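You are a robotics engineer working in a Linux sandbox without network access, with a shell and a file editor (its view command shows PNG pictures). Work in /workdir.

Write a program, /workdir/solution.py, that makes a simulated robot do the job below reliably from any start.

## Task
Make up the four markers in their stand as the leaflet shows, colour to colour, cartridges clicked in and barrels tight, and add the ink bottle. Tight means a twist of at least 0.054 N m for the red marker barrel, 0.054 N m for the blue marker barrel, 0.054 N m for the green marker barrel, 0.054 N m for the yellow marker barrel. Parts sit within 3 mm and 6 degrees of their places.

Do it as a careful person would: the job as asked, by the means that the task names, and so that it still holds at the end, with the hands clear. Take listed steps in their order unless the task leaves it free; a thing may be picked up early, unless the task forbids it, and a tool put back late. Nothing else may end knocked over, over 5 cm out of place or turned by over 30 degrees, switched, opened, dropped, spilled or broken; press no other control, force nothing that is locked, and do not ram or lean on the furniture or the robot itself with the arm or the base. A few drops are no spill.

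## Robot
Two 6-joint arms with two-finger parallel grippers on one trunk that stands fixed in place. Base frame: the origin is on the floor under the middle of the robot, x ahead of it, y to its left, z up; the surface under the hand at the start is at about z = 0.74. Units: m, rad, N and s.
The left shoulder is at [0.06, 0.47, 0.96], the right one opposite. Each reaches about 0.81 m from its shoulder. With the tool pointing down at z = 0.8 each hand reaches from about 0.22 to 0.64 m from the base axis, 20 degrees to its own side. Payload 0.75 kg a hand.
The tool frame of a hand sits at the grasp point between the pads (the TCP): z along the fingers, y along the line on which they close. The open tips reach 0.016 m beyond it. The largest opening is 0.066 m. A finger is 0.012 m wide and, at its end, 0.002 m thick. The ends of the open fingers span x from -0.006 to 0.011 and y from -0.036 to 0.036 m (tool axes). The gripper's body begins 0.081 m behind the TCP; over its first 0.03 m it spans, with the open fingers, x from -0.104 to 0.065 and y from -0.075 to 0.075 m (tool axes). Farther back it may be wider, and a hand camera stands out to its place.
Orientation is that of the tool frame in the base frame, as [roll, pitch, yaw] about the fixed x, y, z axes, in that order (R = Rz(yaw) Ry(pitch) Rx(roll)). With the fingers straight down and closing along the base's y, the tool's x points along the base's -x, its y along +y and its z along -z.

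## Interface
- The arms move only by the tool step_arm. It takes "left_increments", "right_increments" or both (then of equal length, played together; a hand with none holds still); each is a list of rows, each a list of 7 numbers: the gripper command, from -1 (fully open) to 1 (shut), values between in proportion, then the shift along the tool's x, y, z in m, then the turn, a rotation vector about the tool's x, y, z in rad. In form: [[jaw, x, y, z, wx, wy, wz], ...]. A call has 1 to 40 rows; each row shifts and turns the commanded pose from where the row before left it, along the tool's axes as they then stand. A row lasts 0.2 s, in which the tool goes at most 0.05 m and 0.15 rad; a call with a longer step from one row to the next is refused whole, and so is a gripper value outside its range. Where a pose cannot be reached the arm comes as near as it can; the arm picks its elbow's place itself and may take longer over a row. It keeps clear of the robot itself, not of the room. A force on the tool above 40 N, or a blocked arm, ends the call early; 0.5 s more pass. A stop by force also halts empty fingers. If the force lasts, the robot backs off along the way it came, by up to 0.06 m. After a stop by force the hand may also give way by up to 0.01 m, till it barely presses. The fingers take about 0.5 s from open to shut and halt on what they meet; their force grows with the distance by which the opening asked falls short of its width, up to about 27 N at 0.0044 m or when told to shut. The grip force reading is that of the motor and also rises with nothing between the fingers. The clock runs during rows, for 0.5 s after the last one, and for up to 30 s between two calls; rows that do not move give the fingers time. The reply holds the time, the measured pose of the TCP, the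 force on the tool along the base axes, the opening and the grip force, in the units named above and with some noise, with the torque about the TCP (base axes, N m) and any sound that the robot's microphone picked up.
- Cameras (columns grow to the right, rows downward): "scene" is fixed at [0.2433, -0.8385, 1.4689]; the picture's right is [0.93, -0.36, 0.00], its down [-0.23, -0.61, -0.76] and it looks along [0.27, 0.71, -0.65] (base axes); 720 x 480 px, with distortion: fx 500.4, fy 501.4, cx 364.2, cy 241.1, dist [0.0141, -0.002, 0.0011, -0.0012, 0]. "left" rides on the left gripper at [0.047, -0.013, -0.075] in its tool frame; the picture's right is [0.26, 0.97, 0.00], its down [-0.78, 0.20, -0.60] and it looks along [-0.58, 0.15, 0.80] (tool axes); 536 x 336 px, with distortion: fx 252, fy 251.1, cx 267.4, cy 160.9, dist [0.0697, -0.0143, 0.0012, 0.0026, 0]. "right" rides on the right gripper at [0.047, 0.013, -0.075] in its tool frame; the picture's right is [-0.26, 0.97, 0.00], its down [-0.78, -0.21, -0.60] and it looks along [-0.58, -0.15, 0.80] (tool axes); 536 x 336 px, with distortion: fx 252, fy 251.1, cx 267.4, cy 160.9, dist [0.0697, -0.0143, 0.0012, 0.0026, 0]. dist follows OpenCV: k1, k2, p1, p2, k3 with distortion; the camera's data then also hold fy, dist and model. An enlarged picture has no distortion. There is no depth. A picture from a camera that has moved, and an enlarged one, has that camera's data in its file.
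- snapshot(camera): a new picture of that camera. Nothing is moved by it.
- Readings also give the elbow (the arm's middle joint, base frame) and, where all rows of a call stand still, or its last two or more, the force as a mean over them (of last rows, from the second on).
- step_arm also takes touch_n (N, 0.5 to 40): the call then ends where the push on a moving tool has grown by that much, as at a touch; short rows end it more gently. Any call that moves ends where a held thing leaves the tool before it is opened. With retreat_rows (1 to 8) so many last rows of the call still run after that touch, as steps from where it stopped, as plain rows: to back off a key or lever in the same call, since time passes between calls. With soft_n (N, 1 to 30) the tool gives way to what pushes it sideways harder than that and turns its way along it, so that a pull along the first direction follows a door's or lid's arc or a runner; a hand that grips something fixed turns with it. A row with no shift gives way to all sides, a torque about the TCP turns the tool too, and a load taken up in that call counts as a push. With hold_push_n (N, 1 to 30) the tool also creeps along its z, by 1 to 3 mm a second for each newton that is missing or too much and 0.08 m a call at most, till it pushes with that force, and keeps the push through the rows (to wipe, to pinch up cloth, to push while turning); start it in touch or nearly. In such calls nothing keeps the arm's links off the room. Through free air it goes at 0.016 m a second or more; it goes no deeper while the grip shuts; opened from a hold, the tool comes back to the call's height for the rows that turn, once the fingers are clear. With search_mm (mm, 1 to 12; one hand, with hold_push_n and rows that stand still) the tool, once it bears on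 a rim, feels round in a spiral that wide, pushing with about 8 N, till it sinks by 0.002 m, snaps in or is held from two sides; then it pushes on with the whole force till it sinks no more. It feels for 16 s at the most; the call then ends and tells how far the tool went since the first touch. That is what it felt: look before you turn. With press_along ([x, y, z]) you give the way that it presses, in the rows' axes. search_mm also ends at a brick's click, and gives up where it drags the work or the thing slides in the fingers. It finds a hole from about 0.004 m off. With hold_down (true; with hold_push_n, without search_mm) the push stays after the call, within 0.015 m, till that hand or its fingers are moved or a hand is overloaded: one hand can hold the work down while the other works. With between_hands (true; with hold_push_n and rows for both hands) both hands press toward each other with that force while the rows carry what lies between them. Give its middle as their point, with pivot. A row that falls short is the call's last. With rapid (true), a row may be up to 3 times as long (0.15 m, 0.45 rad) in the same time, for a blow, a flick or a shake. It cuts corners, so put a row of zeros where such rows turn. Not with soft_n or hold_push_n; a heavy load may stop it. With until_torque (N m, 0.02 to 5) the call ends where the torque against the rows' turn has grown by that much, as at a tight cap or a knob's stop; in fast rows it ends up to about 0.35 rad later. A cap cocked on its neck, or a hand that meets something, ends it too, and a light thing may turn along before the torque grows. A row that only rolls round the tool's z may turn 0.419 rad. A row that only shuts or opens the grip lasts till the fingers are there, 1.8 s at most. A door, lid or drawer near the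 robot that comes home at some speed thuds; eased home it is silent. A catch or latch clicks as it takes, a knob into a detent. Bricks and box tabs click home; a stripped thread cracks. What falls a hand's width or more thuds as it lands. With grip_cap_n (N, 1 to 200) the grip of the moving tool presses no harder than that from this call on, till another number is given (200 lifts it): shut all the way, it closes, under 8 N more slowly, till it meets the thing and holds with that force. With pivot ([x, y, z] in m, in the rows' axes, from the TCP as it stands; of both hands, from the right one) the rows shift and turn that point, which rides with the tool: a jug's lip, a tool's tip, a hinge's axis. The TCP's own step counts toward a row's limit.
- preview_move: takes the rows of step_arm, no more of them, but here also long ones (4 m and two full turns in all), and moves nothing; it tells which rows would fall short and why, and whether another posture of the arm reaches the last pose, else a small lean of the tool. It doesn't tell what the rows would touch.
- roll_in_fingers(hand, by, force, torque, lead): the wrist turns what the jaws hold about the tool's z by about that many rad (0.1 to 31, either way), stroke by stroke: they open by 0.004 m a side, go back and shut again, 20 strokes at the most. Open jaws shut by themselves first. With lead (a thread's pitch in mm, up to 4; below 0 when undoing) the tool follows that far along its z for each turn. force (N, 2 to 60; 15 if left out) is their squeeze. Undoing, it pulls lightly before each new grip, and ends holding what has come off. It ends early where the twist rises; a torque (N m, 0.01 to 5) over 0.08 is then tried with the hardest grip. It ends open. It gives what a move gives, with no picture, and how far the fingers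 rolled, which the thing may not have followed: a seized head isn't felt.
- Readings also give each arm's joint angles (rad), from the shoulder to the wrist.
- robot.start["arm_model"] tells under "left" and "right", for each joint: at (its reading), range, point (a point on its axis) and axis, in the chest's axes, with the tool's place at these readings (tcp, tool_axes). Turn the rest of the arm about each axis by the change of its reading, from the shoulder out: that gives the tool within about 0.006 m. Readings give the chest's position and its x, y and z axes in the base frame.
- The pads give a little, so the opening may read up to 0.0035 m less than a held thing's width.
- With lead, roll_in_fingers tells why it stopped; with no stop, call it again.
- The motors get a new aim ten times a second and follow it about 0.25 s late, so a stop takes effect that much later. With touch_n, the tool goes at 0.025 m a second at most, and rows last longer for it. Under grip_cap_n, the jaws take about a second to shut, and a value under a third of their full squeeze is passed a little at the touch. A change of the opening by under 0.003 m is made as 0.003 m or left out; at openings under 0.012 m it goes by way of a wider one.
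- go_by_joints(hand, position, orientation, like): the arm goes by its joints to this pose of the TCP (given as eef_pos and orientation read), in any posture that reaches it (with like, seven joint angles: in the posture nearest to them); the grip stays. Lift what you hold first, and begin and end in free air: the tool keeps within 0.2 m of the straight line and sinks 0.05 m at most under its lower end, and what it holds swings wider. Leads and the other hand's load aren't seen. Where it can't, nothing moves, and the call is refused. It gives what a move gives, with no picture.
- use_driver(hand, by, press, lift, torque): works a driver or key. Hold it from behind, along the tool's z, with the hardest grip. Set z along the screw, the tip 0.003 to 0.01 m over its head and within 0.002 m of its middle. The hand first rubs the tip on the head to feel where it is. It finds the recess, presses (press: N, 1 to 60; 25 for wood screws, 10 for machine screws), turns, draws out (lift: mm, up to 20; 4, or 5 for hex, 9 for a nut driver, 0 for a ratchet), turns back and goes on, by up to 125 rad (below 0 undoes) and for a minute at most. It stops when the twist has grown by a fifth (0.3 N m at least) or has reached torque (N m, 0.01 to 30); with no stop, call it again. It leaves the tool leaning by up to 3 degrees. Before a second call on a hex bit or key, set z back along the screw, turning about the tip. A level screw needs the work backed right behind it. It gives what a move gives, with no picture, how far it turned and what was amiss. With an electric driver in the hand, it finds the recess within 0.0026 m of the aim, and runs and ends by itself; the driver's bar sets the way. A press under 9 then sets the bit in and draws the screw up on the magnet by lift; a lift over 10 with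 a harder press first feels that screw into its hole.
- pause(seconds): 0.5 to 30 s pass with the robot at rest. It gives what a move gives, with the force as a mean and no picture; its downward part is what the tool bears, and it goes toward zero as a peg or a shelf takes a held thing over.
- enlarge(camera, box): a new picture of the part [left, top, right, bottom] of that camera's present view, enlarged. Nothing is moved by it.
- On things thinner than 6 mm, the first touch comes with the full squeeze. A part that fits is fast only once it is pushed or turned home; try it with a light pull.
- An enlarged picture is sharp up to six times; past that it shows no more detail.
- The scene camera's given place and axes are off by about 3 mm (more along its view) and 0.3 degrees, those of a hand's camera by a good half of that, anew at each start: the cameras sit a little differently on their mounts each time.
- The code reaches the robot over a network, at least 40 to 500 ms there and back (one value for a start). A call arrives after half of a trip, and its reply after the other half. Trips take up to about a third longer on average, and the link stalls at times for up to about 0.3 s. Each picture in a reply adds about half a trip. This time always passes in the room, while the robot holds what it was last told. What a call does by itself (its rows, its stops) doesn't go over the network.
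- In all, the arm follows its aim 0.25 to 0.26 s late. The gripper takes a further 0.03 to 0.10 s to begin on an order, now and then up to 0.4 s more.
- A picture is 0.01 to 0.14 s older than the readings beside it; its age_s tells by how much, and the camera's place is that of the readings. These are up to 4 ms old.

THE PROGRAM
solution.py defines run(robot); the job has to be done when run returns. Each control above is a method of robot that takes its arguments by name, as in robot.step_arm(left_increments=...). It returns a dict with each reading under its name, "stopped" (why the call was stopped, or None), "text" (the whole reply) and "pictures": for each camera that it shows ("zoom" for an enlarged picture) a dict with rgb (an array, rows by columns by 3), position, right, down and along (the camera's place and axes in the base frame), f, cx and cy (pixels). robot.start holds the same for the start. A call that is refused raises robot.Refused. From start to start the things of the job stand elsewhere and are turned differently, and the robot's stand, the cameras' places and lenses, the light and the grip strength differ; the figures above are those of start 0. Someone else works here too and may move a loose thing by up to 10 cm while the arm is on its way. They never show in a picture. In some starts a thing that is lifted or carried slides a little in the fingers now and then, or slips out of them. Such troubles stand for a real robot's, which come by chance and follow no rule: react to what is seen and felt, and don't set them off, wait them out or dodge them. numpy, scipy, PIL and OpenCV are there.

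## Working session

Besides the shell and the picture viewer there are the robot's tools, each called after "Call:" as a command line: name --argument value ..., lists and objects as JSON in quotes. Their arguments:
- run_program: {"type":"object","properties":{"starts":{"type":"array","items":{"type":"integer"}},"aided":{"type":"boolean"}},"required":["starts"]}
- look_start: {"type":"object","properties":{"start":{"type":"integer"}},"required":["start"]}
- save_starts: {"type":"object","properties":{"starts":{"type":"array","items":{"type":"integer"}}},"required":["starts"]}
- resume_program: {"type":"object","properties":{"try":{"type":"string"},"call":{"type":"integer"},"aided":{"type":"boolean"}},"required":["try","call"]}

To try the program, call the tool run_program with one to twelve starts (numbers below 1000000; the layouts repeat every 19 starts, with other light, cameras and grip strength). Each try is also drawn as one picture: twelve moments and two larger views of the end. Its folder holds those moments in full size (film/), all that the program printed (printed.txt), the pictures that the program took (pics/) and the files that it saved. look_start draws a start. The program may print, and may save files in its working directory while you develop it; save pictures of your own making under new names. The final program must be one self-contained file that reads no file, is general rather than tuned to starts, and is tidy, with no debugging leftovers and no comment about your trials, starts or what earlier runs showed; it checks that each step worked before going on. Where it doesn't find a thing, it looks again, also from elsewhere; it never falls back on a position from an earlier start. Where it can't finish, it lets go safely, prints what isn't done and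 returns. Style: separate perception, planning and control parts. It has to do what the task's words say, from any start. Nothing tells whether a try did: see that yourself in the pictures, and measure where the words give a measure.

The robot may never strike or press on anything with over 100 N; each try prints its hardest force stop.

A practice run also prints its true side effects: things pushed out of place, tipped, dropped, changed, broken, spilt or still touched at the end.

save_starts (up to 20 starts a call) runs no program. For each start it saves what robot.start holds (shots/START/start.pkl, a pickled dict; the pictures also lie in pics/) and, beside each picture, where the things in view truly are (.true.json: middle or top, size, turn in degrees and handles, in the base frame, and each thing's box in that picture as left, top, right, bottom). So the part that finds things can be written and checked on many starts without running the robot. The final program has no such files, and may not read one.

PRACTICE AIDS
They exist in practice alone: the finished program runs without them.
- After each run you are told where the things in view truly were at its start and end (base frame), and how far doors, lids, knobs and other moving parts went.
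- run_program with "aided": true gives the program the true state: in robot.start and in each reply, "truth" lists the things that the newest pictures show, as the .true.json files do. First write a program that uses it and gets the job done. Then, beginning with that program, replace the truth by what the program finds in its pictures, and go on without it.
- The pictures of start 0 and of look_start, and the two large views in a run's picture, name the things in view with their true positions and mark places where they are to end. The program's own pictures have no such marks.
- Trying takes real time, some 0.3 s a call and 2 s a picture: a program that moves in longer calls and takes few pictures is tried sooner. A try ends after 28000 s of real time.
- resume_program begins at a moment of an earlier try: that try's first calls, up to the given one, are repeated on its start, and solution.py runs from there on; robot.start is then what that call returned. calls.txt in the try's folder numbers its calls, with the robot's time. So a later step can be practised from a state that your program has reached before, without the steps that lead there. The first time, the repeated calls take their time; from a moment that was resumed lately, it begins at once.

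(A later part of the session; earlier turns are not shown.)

```bash
cd /workdir && wc -l src/*.py exp/base3.py exp/g1.py exp/g2.py && cat exp/base3.py exp/g1.py exp/g2.py
```

```text
   255 src/a_geom.py
   187 src/b_edges.py
   194 src/c_shapes.py
   262 src/d_find.py
    63 src/e_calib.py
   533 src/f_plan.py
   169 src/f_shove.py
   310 src/g_control.py
   433 src/h_hand.py
   282 src/i_job.py
    69 exp/base3.py
     6 exp/g1.py
     6 exp/g2.py
  2769 total

import pickle,time,traceback
np.set_printoptions(precision=4,suppress=True,linewidth=220)
_Link=Link
class Link(_Link):
    def __init__(s,robot): super().__init__(robot);s.truth={};s.n=0;s.nv=0;s.note(robot.start);K_[0]=s
    def note(s,r):
        for t in (r.get('truth') or []): s.truth[t['name']]=t
    def call(s,n,**k):
        s.n+=1;r=super().call(n,**k);s.note(r)
        for key in r:
            if not (key in USUAL or key.split('_',1)[-1] in USUAL or 'allow a turn' in key or 'it has an f' in key or 'it sank' in str(r[key])): log('   !',s.n,key,str(r[key])[:300])
        for line in r.get('text','').splitlines():
            if not line.startswith(('left_','right_','chest','left joints','right joints','picture','time_s','truth')) and line.split(':')[0] not in r and line.strip(): log('   ?',s.n,line[:300])
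        return r
USUAL={'eef_pos','orientation','force','ft_torque','gripper_width','gripper_force','joint angles','elbow','time_s','stopped','text','pictures','truth','chest position','chest axes','mean force','taken','stops so far'}
K_=[None];QUIET=set();LOG=[None]
def log(*a):
    if LOG[0] is None: LOG[0]=open('log.txt','w')
    print(*a,file=LOG[0],flush=True)
def mm(T): return (untwist(T)*[1000,1000,1000,57.3,57.3,57.3]).round(1)
def keep(k,tag,v,**x):
    w=copy.copy(v);w.rgb=w.rgb.astype(np.uint8);w.maps={};w.hidden=None if w.hidden is None else w.hidden.astype(np.uint8)
    k.nv+=1;pickle.dump((tag,w.__dict__,x),open(f'view_{k.nv:03d}_{tag}.pkl','wb'))
def tru(k,n): t=k.truth.get(n);return t and (t['centre'],t['yaw'],t['tilt'])
def true_pose(t,K):
    c=np.array(t['centre'])
    if t['tilt']>45:
        z=-flat(np.radians(t['yaw']+90));x=np.cross(EZ,z);return pose(np.column_stack([x,np.cross(z,x),z]),c-z*K.length/2)
    return pose(rot(EZ*np.radians(t['yaw'])),c-EZ*K.length/2)
def rel(k,p):
    if p.name not in k.truth or 'marker stand' not in k.truth: return ''
    t=k.truth[p.name];s=k.truth['marker stand'];S=pose(rot(EZ*np.radians(s['yaw'])),np.array(s['centre'])+[0,0,.02])
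    return ((apply(inv(S),t['centre'])-[SOCKET_X.get(p.colour,RECESS_X),0,p.shape.length/2+SEAT_HEIGHT[p.shape]])*1000).round(1).tolist(),round(wrap(t['yaw']-s['yaw'],60),1),t['tilt']
def said(text): return ' | '.join(l for l in text.splitlines() if not l.startswith(('left_','right_','chest','left joints','right joints','picture','time_s','truth')))[:500]
def save(job,tag):
    k=job.link;r,s=k.robot,k.state;k.robot=k.state=None
    ids={id(x):n for n,x in dict(NIB=NIB,CARTRIDGE=CARTRIDGE,BARREL=BARREL,BOTTLE=BOTTLE,COLLAR=COLLAR).items()}
    class P(pickle.Pickler):
        def persistent_id(s,o):
            if isinstance(o,type) and o.__name__ in globals() and globals()[o.__name__] is o: return o.__name__
            return ids.get(id(o))
    P(open(f'state_{tag}.pkl','wb')).dump(job);k.robot,k.state=r,s;log('SAVED',tag,'call',k.n,k.state['time_s'])
def restore(robot,f):
    class U(pickle.Unpickler):
        def persistent_load(s,n): return globals()[n]
    job=U(open(f,'rb')).load();k=K_[0]=job.link;k.robot=robot;k.state=robot.start
    for h in job.hands: h.arm.aim_known=False;h.__dict__.setdefault('fumbles',0);h.arm.__dict__.setdefault('extra_lag',np.zeros((2,6)))
    return job
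JOB=[None]
def dbg(tag,a,b=None,c=None,part=None):
    k=K_[0];head=f'{k.n} {tag}'
    if tag in QUIET: return
    if tag=='follow':
        pickle.dump((k.n,a.name,a.joints,a.aim,a.sense,b,a.aim_known,a.kin.shoulder_load(a.joints),a.lead(a.joints,a.sense)),open('follow.pkl','ab'))
    elif isinstance(a,Arm):
        T=a.tool;log(' ',head,a.name[0],'' if b is None else (-a.gap_to(b,np.zeros(3) if c is None else c)[:3]*1000).round(1).tolist(),'lag',((a.aim-a.joints-a.friction(a.joints)[0])*1000).round().astype(int).tolist(),'w',a.opening)
    elif isinstance(a,View):
        keep(k,tag,a,T=b and b.T,kind=part and part.shape.kind,colour=part and part.colour,prior=c)
        if c is not None: log(' ',head,f'v{k.nv}',b and (mm(inv(c)@b.T).tolist(),round(b.support,2),b.count),(rel(k,part) if tag=='seat' else tru(k,part.name) or '') if part else (tru(k,'marker stand') or '', b and place_of(b.T)) if tag=='locate' else '')
    elif tag=='stock':
        t=k.truth.get(a.name);log(' ',head,a.name,round(b,2),a.middle.round(3),'up' if a.upright else 'lying',t and ((a.middle-t['centre'])*1000).round())
    elif tag=='pick': log(head,a.name,'L' if b.kin.shoulder[1]>0 else 'R','merit',round(b.merit,2),'tilt',round(math.degrees(angle_between(b.tool[:3,2],-EZ))),'open',round(b.opening*1000),'RESTAGE' if b.leave is not None else '',k.state['time_s'])
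    elif tag=='stroke':
        p=apply(inv(JOB[0].scene.stand),a.start);log(head,'L' if a.kin.shoulder[1]>0 else 'R',(('recess' if p[0]>0 else 'red') if a.in_hole else f'side {p.round(2)}'),(a.stations[1]-a.stations[0]).round(3),'lean',round(math.degrees(angle_between(a.R[:,2],-EZ))),'to',place_of(a.stand))
    elif tag=='done': log(head,a.name,rel(k,a),k.state['time_s'],'cpu',round(time.process_time()));save(JOB[0],a.name.replace(' ','_'))
    elif tag=='stage': pass
    elif tag=='trouble': log('TROUBLE',head,a,[f'{f.name}' for f in traceback.extract_tb(a.__traceback__)][1:]);print('   at call',k.n)
    else: log(' ',head,a,b if b is not None else '')
def run(robot):
    job=JOB[0]=Job(robot);sc=job.scene
    job.survey(job.calibrate_arms());save(job,'survey')
    job.assemble()
    for h in job.hands: h.park()
    print('left:',[p.name for p in sc.parts.values() if not p.done],round(time.process_time()))
def run(robot):
    job=JOB[0]=restore(robot,'/workdir/runs/038_start9/state_survey.pkl');sc=job.scene
    for shape in (NIB,CARTRIDGE):
        for _ in range(14):
            if job.due(shape): job.attempt(job.advance,job.due(shape))
    print('left:',[p.name for p in sc.parts.values() if not p.done],round(time.process_time()))
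```

```bash
cd /workdir && cat src/i_job.py
```

```text
# ======================================================================
# The job
# ======================================================================

UPRIGHT_REACH, LEANING_REACH = 0.58, 0.725   # from a shoulder, with the fingers straight down and leaning
SETBACKS = 7   # per part, before it is given up


class Job:
    """The left hand fetches nibs and cartridges; the right one, which reaches the stand upright, does the rest."""

    def __init__(self, robot):
        self.link, self.scene = Link(robot), Scene()
        chest = np.array(robot.start["chest position"], float)
        self.hands = [Hand(Arm(self.link, name, Kinematics(robot.start["arm_model"][name], chest)), self.scene)
                      for name in ("left", "right")]
        self.left, self.right = self.hands
        self.left.partner, self.right.partner = self.right, self.left
        self.arms = [hand.kin for hand in self.hands]
        self.home, self.current, self.strokes = None, None, 0

    def working(self, hand):
        """A hand, with the other one out of its way."""
        hand.partner.park()
        return hand

    def hand_of(self, kin):
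        return self.working(self.hands[self.arms.index(kin)])

    # ---- finding things

    def scene_view(self):
        view = View(self.link.call("snapshot", camera="scene")["pictures"]["scene"])
        view.white = white_of(view)
        return view

    def look_at(self, target, unlike=()):
        """A picture of a place by the hand that is nearer to it, or else by the other; None if neither can."""
        for hand in sorted(self.hands, key=lambda hand: norm(target - hand.kin.shoulder)):
            view = self.working(hand).look_at(target, unlike=unlike)
            if view:
                return view
        return None

    def locate_stand(self, hand=None):
        """Find the stand, first about where it was and then all over the table."""
        scene, views = self.scene, []
        places = [scene.stand[:3, 3]] * 2 + [np.array([x, y, STAND_TOP]) for x in (0.42, 0.55) for y in (0.0, -0.15, 0.15)]
        for place in places:
            view = hand.look_at(place) if hand and not views else self.look_at(place, views)
            fit = view and find_stand(view, scene.filled())
            dbg("locate", view, fit, scene.stand)
            if fit:
                scene.put_stand(fit.T)
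                return
            views += [view] if view else []
            hand = None
        raise Trouble("the stand isn't to be found")

    def calibrate_arms(self):
        """Learn both arms' errors from the stand. Returns the pictures taken."""
        scene = self.scene
        scene.stand = stand_pose([0.5, 0.0, 0.0])
        for hand in self.hands:
            hand.park()
        fit = find_stand(self.scene_view())
        if fit:
            scene.put_stand(fit.T)
        else:
            self.locate_stand()
        for _ in range(3):
            seen = [self.working(hand).sightings() for hand in self.hands]
            if all(len(sightings) >= 4 for _, sightings in seen):
                group = [sighting for _, sightings in seen for sighting in sightings]
                place = calibrate([group])[0]
                misfits = [norm(sighting.misfit(place)) for sighting in group]
                dbg("calibrated", place, np.round(misfits, 1))
                if np.percentile(misfits, 80) < 8:
                    scene.put_stand(stand_pose(place))
                    return [hand.arm.corrected(view) for hand, (views, _) in zip(self.hands, seen) for view in views]
                for kin in self.arms:
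                    kin.set_errors(np.zeros(18))
            self.locate_stand()
        raise Trouble("the arms couldn't be calibrated")

    def view_board(self, hand):
        """Pictures that take in the whole of the board on a hand's side."""
        self.working(hand)
        return [view for y in (0.25, 0.45) for view in [hand.look_at(np.array([0.45, hand.side * y, BOARD_TOP]), 0.36)] if view]

    def survey(self, earlier):
        """Find the boards, the parts on them and the table's edge."""
        scene, every = self.scene, list(earlier)
        for hand, shapes in ((self.right, (BARREL, BOTTLE)), (self.left, (NIB, CARTRIDGE))):
            views = self.view_board(hand)
            fit = find_board(views, hand.side)
            board = fit.T if fit else shift(0.45, hand.side * 0.35, BOARD_TOP)
            for x, y in ((-0.11, -0.06), (-0.11, 0.06), (0.03, 0.06), (0.03, -0.06)):
                views += [view for view in [hand.look_at(apply(board, [x, y, 0.0]), unlike=views[2:])] if view]
            fit = find_board(views, hand.side)
            if fit:
                scene.put_board(hand.side, fit.T)
                scene.back = max(scene.back, fit.T[0, 3] + BOARD_HALF[0] + 0.06)
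            for view in views: dbg("survey", view, None, None)
            self.take_stock(views[2:], [part for part in scene.parts.values() if part.shape in shapes])
            for view in views[2:]:
                scene.add_collars(find_collars(view, scene.on_board))
            every += views
        front = find_front(every)
        scene.front = front if front else min([board[0, 3] - BOARD_HALF[0] for board in scene.boards.values()], default=0.3)
        scene.unseen, self.home = 0.0, scene.stand
        dbg("front", front, scene.back)

    def take_stock(self, views, parts):
        """Place each of some missing parts where the pictures show it best and no other part is."""
        scene = self.scene
        found = [(fit, part) for part in parts
                 for fit in agreed_parts(views, part.shape, part.colour, scene.floors_near, scene.in_work_area)]
        for fit, part in sorted(found, key=lambda pair: -pair[0].score):
            middle = apply(fit.T, EZ * part.shape.length / 2)
            taken = any(other.colour == part.colour and other.shape is not COLLAR and norm(other.middle - middle) < 0.03
                        for other in scene.things())
            if part.T is None and fit.score > 0.2 and not taken:
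                scene.rest(part, fit.T)
                dbg("stock", part, fit.score)

    def search(self, part):
        """Look for a missing part, first where it last was and then farther and farther from there."""
        scene, views = self.scene, []
        if part.last_seen is not None and scene.on_board(part.last_seen):   # the whole board may have been moved
            hand = min(self.hands, key=lambda hand: norm(part.last_seen - hand.kin.shoulder))
            fit = find_board(self.view_board(hand), hand.side)
            dbg("board", fit and place_of(fit.T), place_of(scene.boards[hand.side]))
            if fit and norm(fit.T[:2, 3] - scene.boards.get(hand.side, fit.T)[:2, 3]) > 0.006:
                scene.put_board(hand.side, fit.T)
        last = scene.stand[:3, 3] if part.last_seen is None else part.last_seen
        last = np.array([*last[:2], BOARD_TOP])
        places = sorted((np.array([x, y, BOARD_TOP]) for x in (scene.front + 0.08, scene.front + 0.25)
                         for y in np.arange(-0.6, 0.61, 0.15)), key=lambda place: norm(place - last))
        for place in [last] + places:
            for _ in range(2):
                view = self.look_at(place, views[-1:])
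                views += [view] if view else []
                if view: dbg("search", view, None, None)
            self.take_stock(views[-2:], [part])
            if part.T is not None:
                return
        part.setbacks += 3
        raise Trouble(f"the {part.name} isn't to be found")

    # ---- the steps

    def slide_stand(self, shortfall):
        """Slide the stand, with whichever hands are free, until a measure of its place is met. Returns whether it is."""
        scene = self.scene
        for _ in range(8):
            if shortfall(planar(scene.stand[:3, 3]), heading(scene.stand[:3, 0])) <= 0:
                return True
            stroke = next_stroke(scene, [hand.kin for hand in self.hands if not hand.held], shortfall)
            if stroke is None or self.strokes >= 30:
                break
            self.strokes += 1
            dbg("stroke", stroke)
            hand = self.hand_of(stroke.kin)
            hand.shove(stroke)
            self.locate_stand(hand)
        return False

    def fetch(self, parts):
        """Take up the handiest of some loose parts."""
        self.current, pick = best_move(self.arms, self.scene, parts)
        if pick is None:
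            self.current = part = min(parts, key=lambda part: part.setbacks)
            part.lose()
            raise Trouble(f"there is no way to take the {part.name}")
        part, hand = self.current, self.hand_of(pick.kin)
        hand.arm.grip(pick.opening)
        hand.inspect(part, pick.tool)
        pick = best_move(self.arms, self.scene, [part])[1]
        if pick is None:
            raise Trouble(f"there is no room to take the {part.name}")
        dbg("pick", part, pick)
        hand = self.hand_of(pick.kin)
        hand.take(part, pick)
        if pick.leave is None:
            hand.check_held()
        else:
            hand.put_down(pick.leave)

    def deliver(self, hand):
        """Bring the part that a hand holds to its seat, by way of the other hand if need be."""
        part = self.current = hand.held
        if best_seating(hand.kin, self.scene, part, hand.grasp) is None:
            self.working(hand).partner.receive()
            hand = hand.partner
        self.working(hand).insert()
        hand.check_seat(part)

    def fasten(self, part):
        self.current = part
        if part.shape is CARTRIDGE and not part.clicked:
            self.working(self.right).click_in(part)
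        elif part.shape is BARREL:
            self.working(self.right).screw_on(part)
            if self.right.check_seat(part) > 0.003:
                raise Trouble(f"the {part.name} is tight but not down")
        part.done = True
        dbg("done", part)

    def advance(self, parts):
        """Do the next thing toward getting some parts into the stand."""
        reaches = [(self.right.kin, UPRIGHT_REACH)]
        if not all(part.in_stand for part in self.scene.parts.values() if part.shape is CARTRIDGE):
            reaches.append((self.left.kin, LEANING_REACH))
        self.current = None
        self.slide_stand(within_reach(self.scene, reaches))
        holding = [hand for hand in self.hands if hand.held]
        seated = [part for part in parts if part.in_stand]
        missing = [part for part in parts if part.T is None]
        if holding:
            self.deliver(holding[0])
        elif seated:
            self.fasten(seated[0])
        elif missing:
            self.current = missing[0]
            self.search(missing[0])
        else:
            self.fetch(parts)

    def lay_down(self, hand):
        part = hand.held
        T = best_laying(hand.kin, self.scene, part, hand.grasp)
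        if T is None:
            raise Trouble(f"there is no place to leave the {part.name}")
        self.working(hand).put_down(T)
        part.lose()

    def recover(self, trouble):
        """Get both hands into free air and catch up with what has changed."""
        print(f"setback: {trouble}")
        dbg("trouble", trouble)
        if self.current:
            self.current.setbacks += 1
        for hand in sorted(self.hands, key=lambda hand: bool(hand.held)):
            if not hand.parked():
                hand.retreat()
        for hand in self.hands:
            hand.park()
        self.locate_stand()
        for hand in self.hands:
            hand.fumbles += 1
            if hand.held and hand.fumbles > 2:
                self.lay_down(hand)

    def due(self, shape):
        """The parts of a kind that are still to be fitted and can be."""
        under = {CARTRIDGE: NIB, BARREL: CARTRIDGE}.get(shape)
        return [part for part in self.scene.parts.values() if part.shape is shape and not part.done
                and part.setbacks < SETBACKS and (under is None or self.scene.parts[under, part.colour].done)]

    def attempt(self, step, *arguments):
        """Run a step; after a setback, recover. Returns whether the step went through."""
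        try:
            step(*arguments)
            return True
        except Trouble as trouble:
            try:
                self.recover(trouble)
            except Trouble as further:
                print(f"setback: {further}")
                dbg("trouble", further)
            return False

    def assemble(self):
        for shape in (NIB, CARTRIDGE, BARREL, BOTTLE):
            for _ in range(60):
                if not self.due(shape):
                    break
                self.attempt(self.advance, self.due(shape))
            dbg("stage", shape, self)
```

```bash
cd /workdir && cat src/g_control.py
```

```text
# ======================================================================
# Control: one arm, with its joints' friction and zero errors made up for
# ======================================================================

STIFFNESS = np.array([43.0, 265.0, 227.0, 10.0, 37.0, 10.0])   # N m per rad
JOINT_STEP = np.array([0.07, 0.07, 0.09, 0.14, 0.14, 0.14])    # rad per row in free air
STILL = [0.0] * 6


class Link:
    """The robot's controls, with the newest readings and the sounds heard kept at hand."""

    def __init__(self, robot):
        self.robot, self.state, self.heard = robot, robot.start, ""

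    def call(self, control, **arguments):
        try:
            reply = getattr(self.robot, control)(**arguments)
        except self.robot.Refused as refusal:
            raise Trouble(f"{control} was refused ({refusal})") from refusal
        if "time_s" in reply:
            self.state = reply
        self.heard += str(reply.get("heard") or "")
        return reply


class Arm:
    """Moves one hand. All poses are true ones: the readings, corrected by the arm's calibration."""

    def __init__(self, link, name, kinematics):
        self.link, self.name, self.kin = link, name, kinematics
        self.lens = View(link.state["pictures"][name])
        self.given_mount = inv(self.read_pose()) @ self.lens.frame
        self.mount = self.given_mount
        self.white = None
        self.jaw = -1.0
        self.sense, self.free_excess = np.ones(6), np.zeros(6)
        self.extra_lag = np.zeros((2, 6))   # beyond the usual friction, as learnt: moving backward, moving forward
        self.aim, self.aim_known = self.read_joints(), False

    # ---- readings

    def reading(self, key):
        return self.link.state[f"{self.name}_{key}"]

    def read_pose(self):
        return pose(Rotation.from_euler("xyz", self.reading("orientation")).as_matrix(), self.reading("eef_pos"))

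    def read_joints(self, read=None):
        """The coarse joint readings, sharpened by the finer reading of the tool's pose."""
        q = np.array(self.reading("joint angles"), float)[[0, 1, 3, 4, 5, 6]]
        model, read = self.kin.nominal(q), self.read_pose() if read is None else read
        scale = np.array([1e4] * 3 + [2e3] * 3)
        gap = np.concatenate([read[:3, 3] - model[:3, 3], rotvec(read[:3, :3] @ model[:3, :3].T)]) * scale
        J = self.kin.jacobian(q, true=False) * scale[:, None]
        return q + np.linalg.solve(J.T @ J + np.eye(6) * 1e6, J.T @ gap)

    @property
    def joints(self):
        return self.read_joints()

    @property
    def tool(self):
        return self.kin.forward(self.joints)

    @property
    def opening(self):
        return float(self.reading("gripper_width"))

    def blank_view(self, tool):
        """What the camera would take in with the tool at a pose."""
        view = copy.copy(self.lens)
        view.frame = tool @ self.mount
        view.hidden = finger_mask(view, tool, self.opening)
        return view

    def look(self, at=None, zoom=1.0):
        """A picture of the hand's camera, enlarged about the points `at` if they are given."""
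        if at is None:
            picture = self.link.call("snapshot", camera=self.name)["pictures"][self.name]
        else:
            whole = self.blank_view(self.tool)
            pixels = whole.pixels(np.reshape(at, (-1, 3)))
            size = whole.size / np.clip(min(zoom, *(whole.size / (np.ptp(pixels, axis=0) + 1e-6))), 1.0, 6.0)
            corner = np.clip((pixels.min(0) + pixels.max(0) - size) / 2, 0, whole.size - size)
            box = [int(value) for value in (*corner, *(corner + size))]
            picture = self.link.call("enlarge", camera=self.name, box=box)["pictures"]["zoom"]
        view = View(picture)
        view.joints = self.read_joints(view.frame @ inv(self.given_mount))
        self.corrected(view)
        view.hidden = finger_mask(view, view.tool, self.opening)
        view.white = white_of(view) if self.white is None else self.white
        return view

    def corrected(self, view):
        """Place a picture's camera by the arm's present calibration."""
        view.tool = self.kin.forward(view.joints)
        view.frame = view.tool @ self.mount
        return view

    # ---- joint motion

    def friction(self, q):
        """Middle and half width of the band by which each joint's aim leads its reading."""
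        load, (backward, forward) = self.kin.shoulder_load(q), self.extra_lag
        middle = np.array([0, -1 - 2.7 * load, -7.5, 0, 0, 0]) / 1000 + (forward + backward) / 2
        half = np.array([2.0, 10 + 1.4 * abs(load), 7.5, 3.2, 4.0, 3.0]) / 1000 + (forward - backward) / 2
        return middle, np.maximum(half, 0.001)

    def learn_friction(self, moved):
        """Correct the friction of the joints that have just moved freely by the lag that they show."""
        q = self.joints
        miss = self.aim - q - self.lead(q, self.sense)
        if self.aim_known and q[2] - self.kin.crank > 0.7 and np.abs(miss).max() < 0.025:
            self.extra_lag[(self.sense > 0).astype(int), np.arange(6)] += 0.2 * np.clip(miss, -0.008, 0.008) * moved

    def lead(self, q, sense):
        middle, half = self.friction(q)
        return middle + half * sense

    def excess(self):
        """By how much each joint lags behind its aim beyond what its friction explains."""
        middle, half = self.friction(self.joints)
        lag = self.aim - self.joints - middle
        return lag - np.clip(lag, -half, half)

    def astray(self):
        """Whether a hand in free air is so far from its aim that the robot must have another one."""
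        miss = self.kin.jacobian(self.joints) @ self.excess()
        return norm(miss[:3]) > 0.012 or norm(miss[3:]) > 0.05

    def strained(self):
        """Whether the joints lag more than they last did in free air, as when the hand bears on something."""
        return bool(np.any(np.abs(self.excess() - self.free_excess) > [0.015, 0.009, 0.009, 0.025, 0.02, 0.03]))

    def send(self, aims, rest=1, **options):
        """Play joint aims as rows, then rest. Returns whether the rows ran to their end."""
        rows, last, planned = [], self.kin.nominal(self.aim), self.aim
        for aim in aims:
            step = untwist(inv(last) @ self.kin.nominal(aim))
            change = np.abs(aim - planned)
            parts = int(max(norm(step[:3]) / 0.046, norm(step[3:]) / 0.142, change.max() / 0.142)) + 1
            for k in range(1, parts + 1):
                following = self.kin.nominal(planned + (aim - planned) * k / parts)
                rows.append(untwist(inv(last) @ following).tolist())
                last = following
            planned = aim
        rows = [[self.jaw] + row for row in rows + [STILL] * rest]
        for first in range(0, len(rows), 40):
            reply = self.link.call("step_arm", **{f"{self.name}_increments": rows[first:first + 40]}, **options)
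            if reply["stopped"] or "out of reach" in reply["text"]:
                self.lose_aim()
                return False
        self.aim = planned
        return True

    def lose_aim(self):
        """After a stop the commanded pose is only known to lie near the measured one."""
        self.aim, self.aim_known = self.read_joints(), False

    def reset_aim(self):
        """In free air, set the commanded pose to a known one where the hand stands."""
        self.sense = np.zeros(6)
        aim = self.read_joints() + self.lead(self.joints, self.sense)
        T = self.kin.nominal(aim)
        self.link.call("go_by_joints", hand=self.name, position=T[:3, 3].tolist(), like=np.insert(aim, 2, 0).tolist(),
                       orientation=Rotation.from_matrix(T[:3, :3]).as_euler("xyz").tolist())
        self.aim, self.aim_known = aim, True

    def follow(self, path, rest=1, **options):
        """Run through joint angles, each joint's aim leading by its friction."""
        start, sense = self.joints, self.sense
        offset = self.aim - self.read_joints() - self.lead(start, sense)
        aims, anchor, run = [], start, np.zeros(6)
        for q in path:
            step = np.where(np.abs(q - anchor) > 0.0005, q - anchor, 0.0)
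            run = np.where(step * sense < 0, 0.0, run) + np.abs(step)
            sense, anchor = np.where(step, np.sign(step), sense), anchor + step
            if self.aim_known:
                offset = offset * np.where((sense != self.sense) | (np.abs(q - start) > 0.03), 0.0, 1.0)
            aims.append(q + self.lead(q, sense) + offset)
        self.sense = sense
        ran = self.send(aims, rest, **options)
        dbg("follow", self, run)
        self.learn_friction(run > 0.02)
        return ran

    def swing(self, *stations):
        """Go through free air by straight lines in the joints' angles."""
        if not self.aim_known or self.astray():
            self.reset_aim()
        path = [self.joints]
        for q in stations:
            here, count = path[-1], int(np.abs((q - path[-1]) / JOINT_STEP).max()) + 1
            path += [here + (q - here) * k / count for k in range(1, count + 1)]
        if not self.follow(path[1:]):
            raise Trouble(f"the {self.name} arm was stopped on its way")
        if self.astray():
            dbg("astray", self)
            self.reset_aim()
            self.follow([stations[-1]])

    def glide(self, goal, step=0.02, **options):
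        """Move the tool along a straight line."""
        return self.follow(self.kin.line(self.tool, goal, step), **options)

    def gap_to(self, goal, point):
        """The shift of a point of the tool and the turn that would bring the tool to a pose."""
        T = self.tool
        return np.concatenate([apply(goal, point) - apply(T, point), rotvec(goal[:3, :3] @ T[:3, :3].T)])

    def nudge(self, gap, point, tolerance):
        """Close a small gap with the joints that serve best. Returns the motion that this should give."""
        q = self.joints
        J = self.kin.jacobian(q, point)
        step = best_nudge(J / tolerance[:, None], gap / tolerance, self.sense, self.friction(q)[1])
        sense = np.where(step, np.sign(step), self.sense)
        self.send([self.aim + step + 0.8 * (self.lead(q, sense) - self.lead(q, self.sense))])
        self.sense = sense
        return J @ step

    def settle(self, goal, point, sideways=0.0008, vertical=0.003, turn=0.02, tries=3, free=True):
        """Nudge a point of the tool until it is within some tolerances of its goal. Returns the shift that is left.

        Unless the hand is known to be `free`, it gives up on feeling something in its way.
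        """
        for attempt in range(tries + 1):
            gap = self.gap_to(goal, point)
            there = norm(gap[:2]) < sideways and abs(gap[2]) < vertical and norm(gap[3:]) < turn
            if free:
                self.free_excess = self.excess()
            if there or attempt == tries or self.strained():
                return gap[:3]
            self.nudge(gap, point, np.array([sideways, sideways, vertical, turn, turn, turn]))

    def lower(self, goal, point, steer_above=0.0):
        """Let a point of the tool down in small steps, till it is at its goal or bears lightly on something.

        Below a height over the goal it isn't steered any more, so that a hole can guide it. Returns its height.
        """
        tolerance, owed = np.array([0.0005, 0.0005, 0.001, 0.025, 0.025, 0.025]), 0.0
        for _ in range(12):
            gap = self.gap_to(goal, point)
            height = -gap[2]
            if height < 0.0008 or owed > 0.003:
                break
            gap *= height > steer_above
            gap[2] = -min(height, 0.004)
            expected = self.nudge(gap, point, tolerance)[2]
            owed = max(0.0, owed - expected - height - self.gap_to(goal, point)[2])
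            dbg("lower", self, goal, point)
        return height

    def push(self, force, point, steps=4, rest=1):
        """Bear on what the tool touches at a point with a force, by aiming each joint beyond where it stands."""
        q = self.joints
        torque = self.kin.jacobian(q, point)[:3].T @ force
        self.sense = np.where(np.abs(torque) > 0.002 * STIFFNESS, np.sign(torque), 0.0)
        goal = q + self.lead(q, self.sense) + torque / STIFFNESS
        return self.send([self.aim + (goal - self.aim) * (k + 1) / steps for k in range(steps)], rest)

    def drag(self, goal, point, press):
        """Take a point of the tool along a straight line against a drag, learning on the way what force that takes."""
        force, last, path = -EZ * press, self.joints, self.kin.line(self.tool, goal, 0.01)
        for q in path + path[-1:]:
            self.sense = np.where(np.abs(q - last) > 0.0005, np.sign(q - last), self.sense)
            J = self.kin.jacobian(q, point)[:3]
            aim, last = q + self.lead(q, self.sense) + J.T @ force / STIFFNESS, q
            if not self.send([(self.aim + aim) / 2, aim], 0) or norm(force) > 22:
                break
            gap = apply(self.kin.forward(q), point) - apply(self.tool, point)
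            force[:2] += np.clip(0.6 * np.linalg.solve((J / STIFFNESS @ J.T)[:2, :2], gap[:2]), -4, 4)
        dbg("drag", self, goal);dbg("force", force)
        self.relax()
        self.aim_known = False

    def roll(self, angle, step, rest=1, **options):
        """Turn the last joint alone, clockwise as seen along the fingers. Returns whether it went all the way."""
        aim, count = self.aim + np.eye(6)[5] * self.kin.sense * angle, int(abs(angle) / step) + 1
        self.sense[5] = np.sign(self.kin.sense * angle)
        return self.send([self.aim + (aim - self.aim) * (k + 1) / count for k in range(count)], rest, **options)

    def twist_felt(self):
        """The torque that the last joint's motor gives, clockwise as seen along the fingers."""
        return -float(np.array(self.reading("ft_torque")) @ self.read_pose()[:3, 2])

    def relax(self, steps=3):
        """Take the strain out of the joints, leaving the hand where it is."""
        return self.push(np.zeros(3), PAD, steps)

    def grip(self, opening, rest=1, **options):
        self.jaw = float(np.clip(1 - 2 * opening / FULL_OPENING, -1, 1))
        return self.send([], rest, **options)


def best_nudge(J, gap, sense, band):
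    """The joint steps that close a gap best, given that each joint moved, and more so one reversed, lands unsurely."""
    best, lowest = np.zeros(6), math.inf
    for used in itertools.product((False, True), repeat=6):
        used = np.array(used)
        if used.any():
            step = np.zeros(6)
            step[used] = np.linalg.solve(J[:, used].T @ J[:, used] + np.eye(used.sum()) * 400, J[:, used].T @ gap)
            unsure = used * (0.0015 + 0.2 * band * (step * sense < 0))
            cost = np.sum((J @ step - gap) ** 2) + np.sum((J * unsure) ** 2)
            if cost < lowest:
                best, lowest = step, cost
    return best
```

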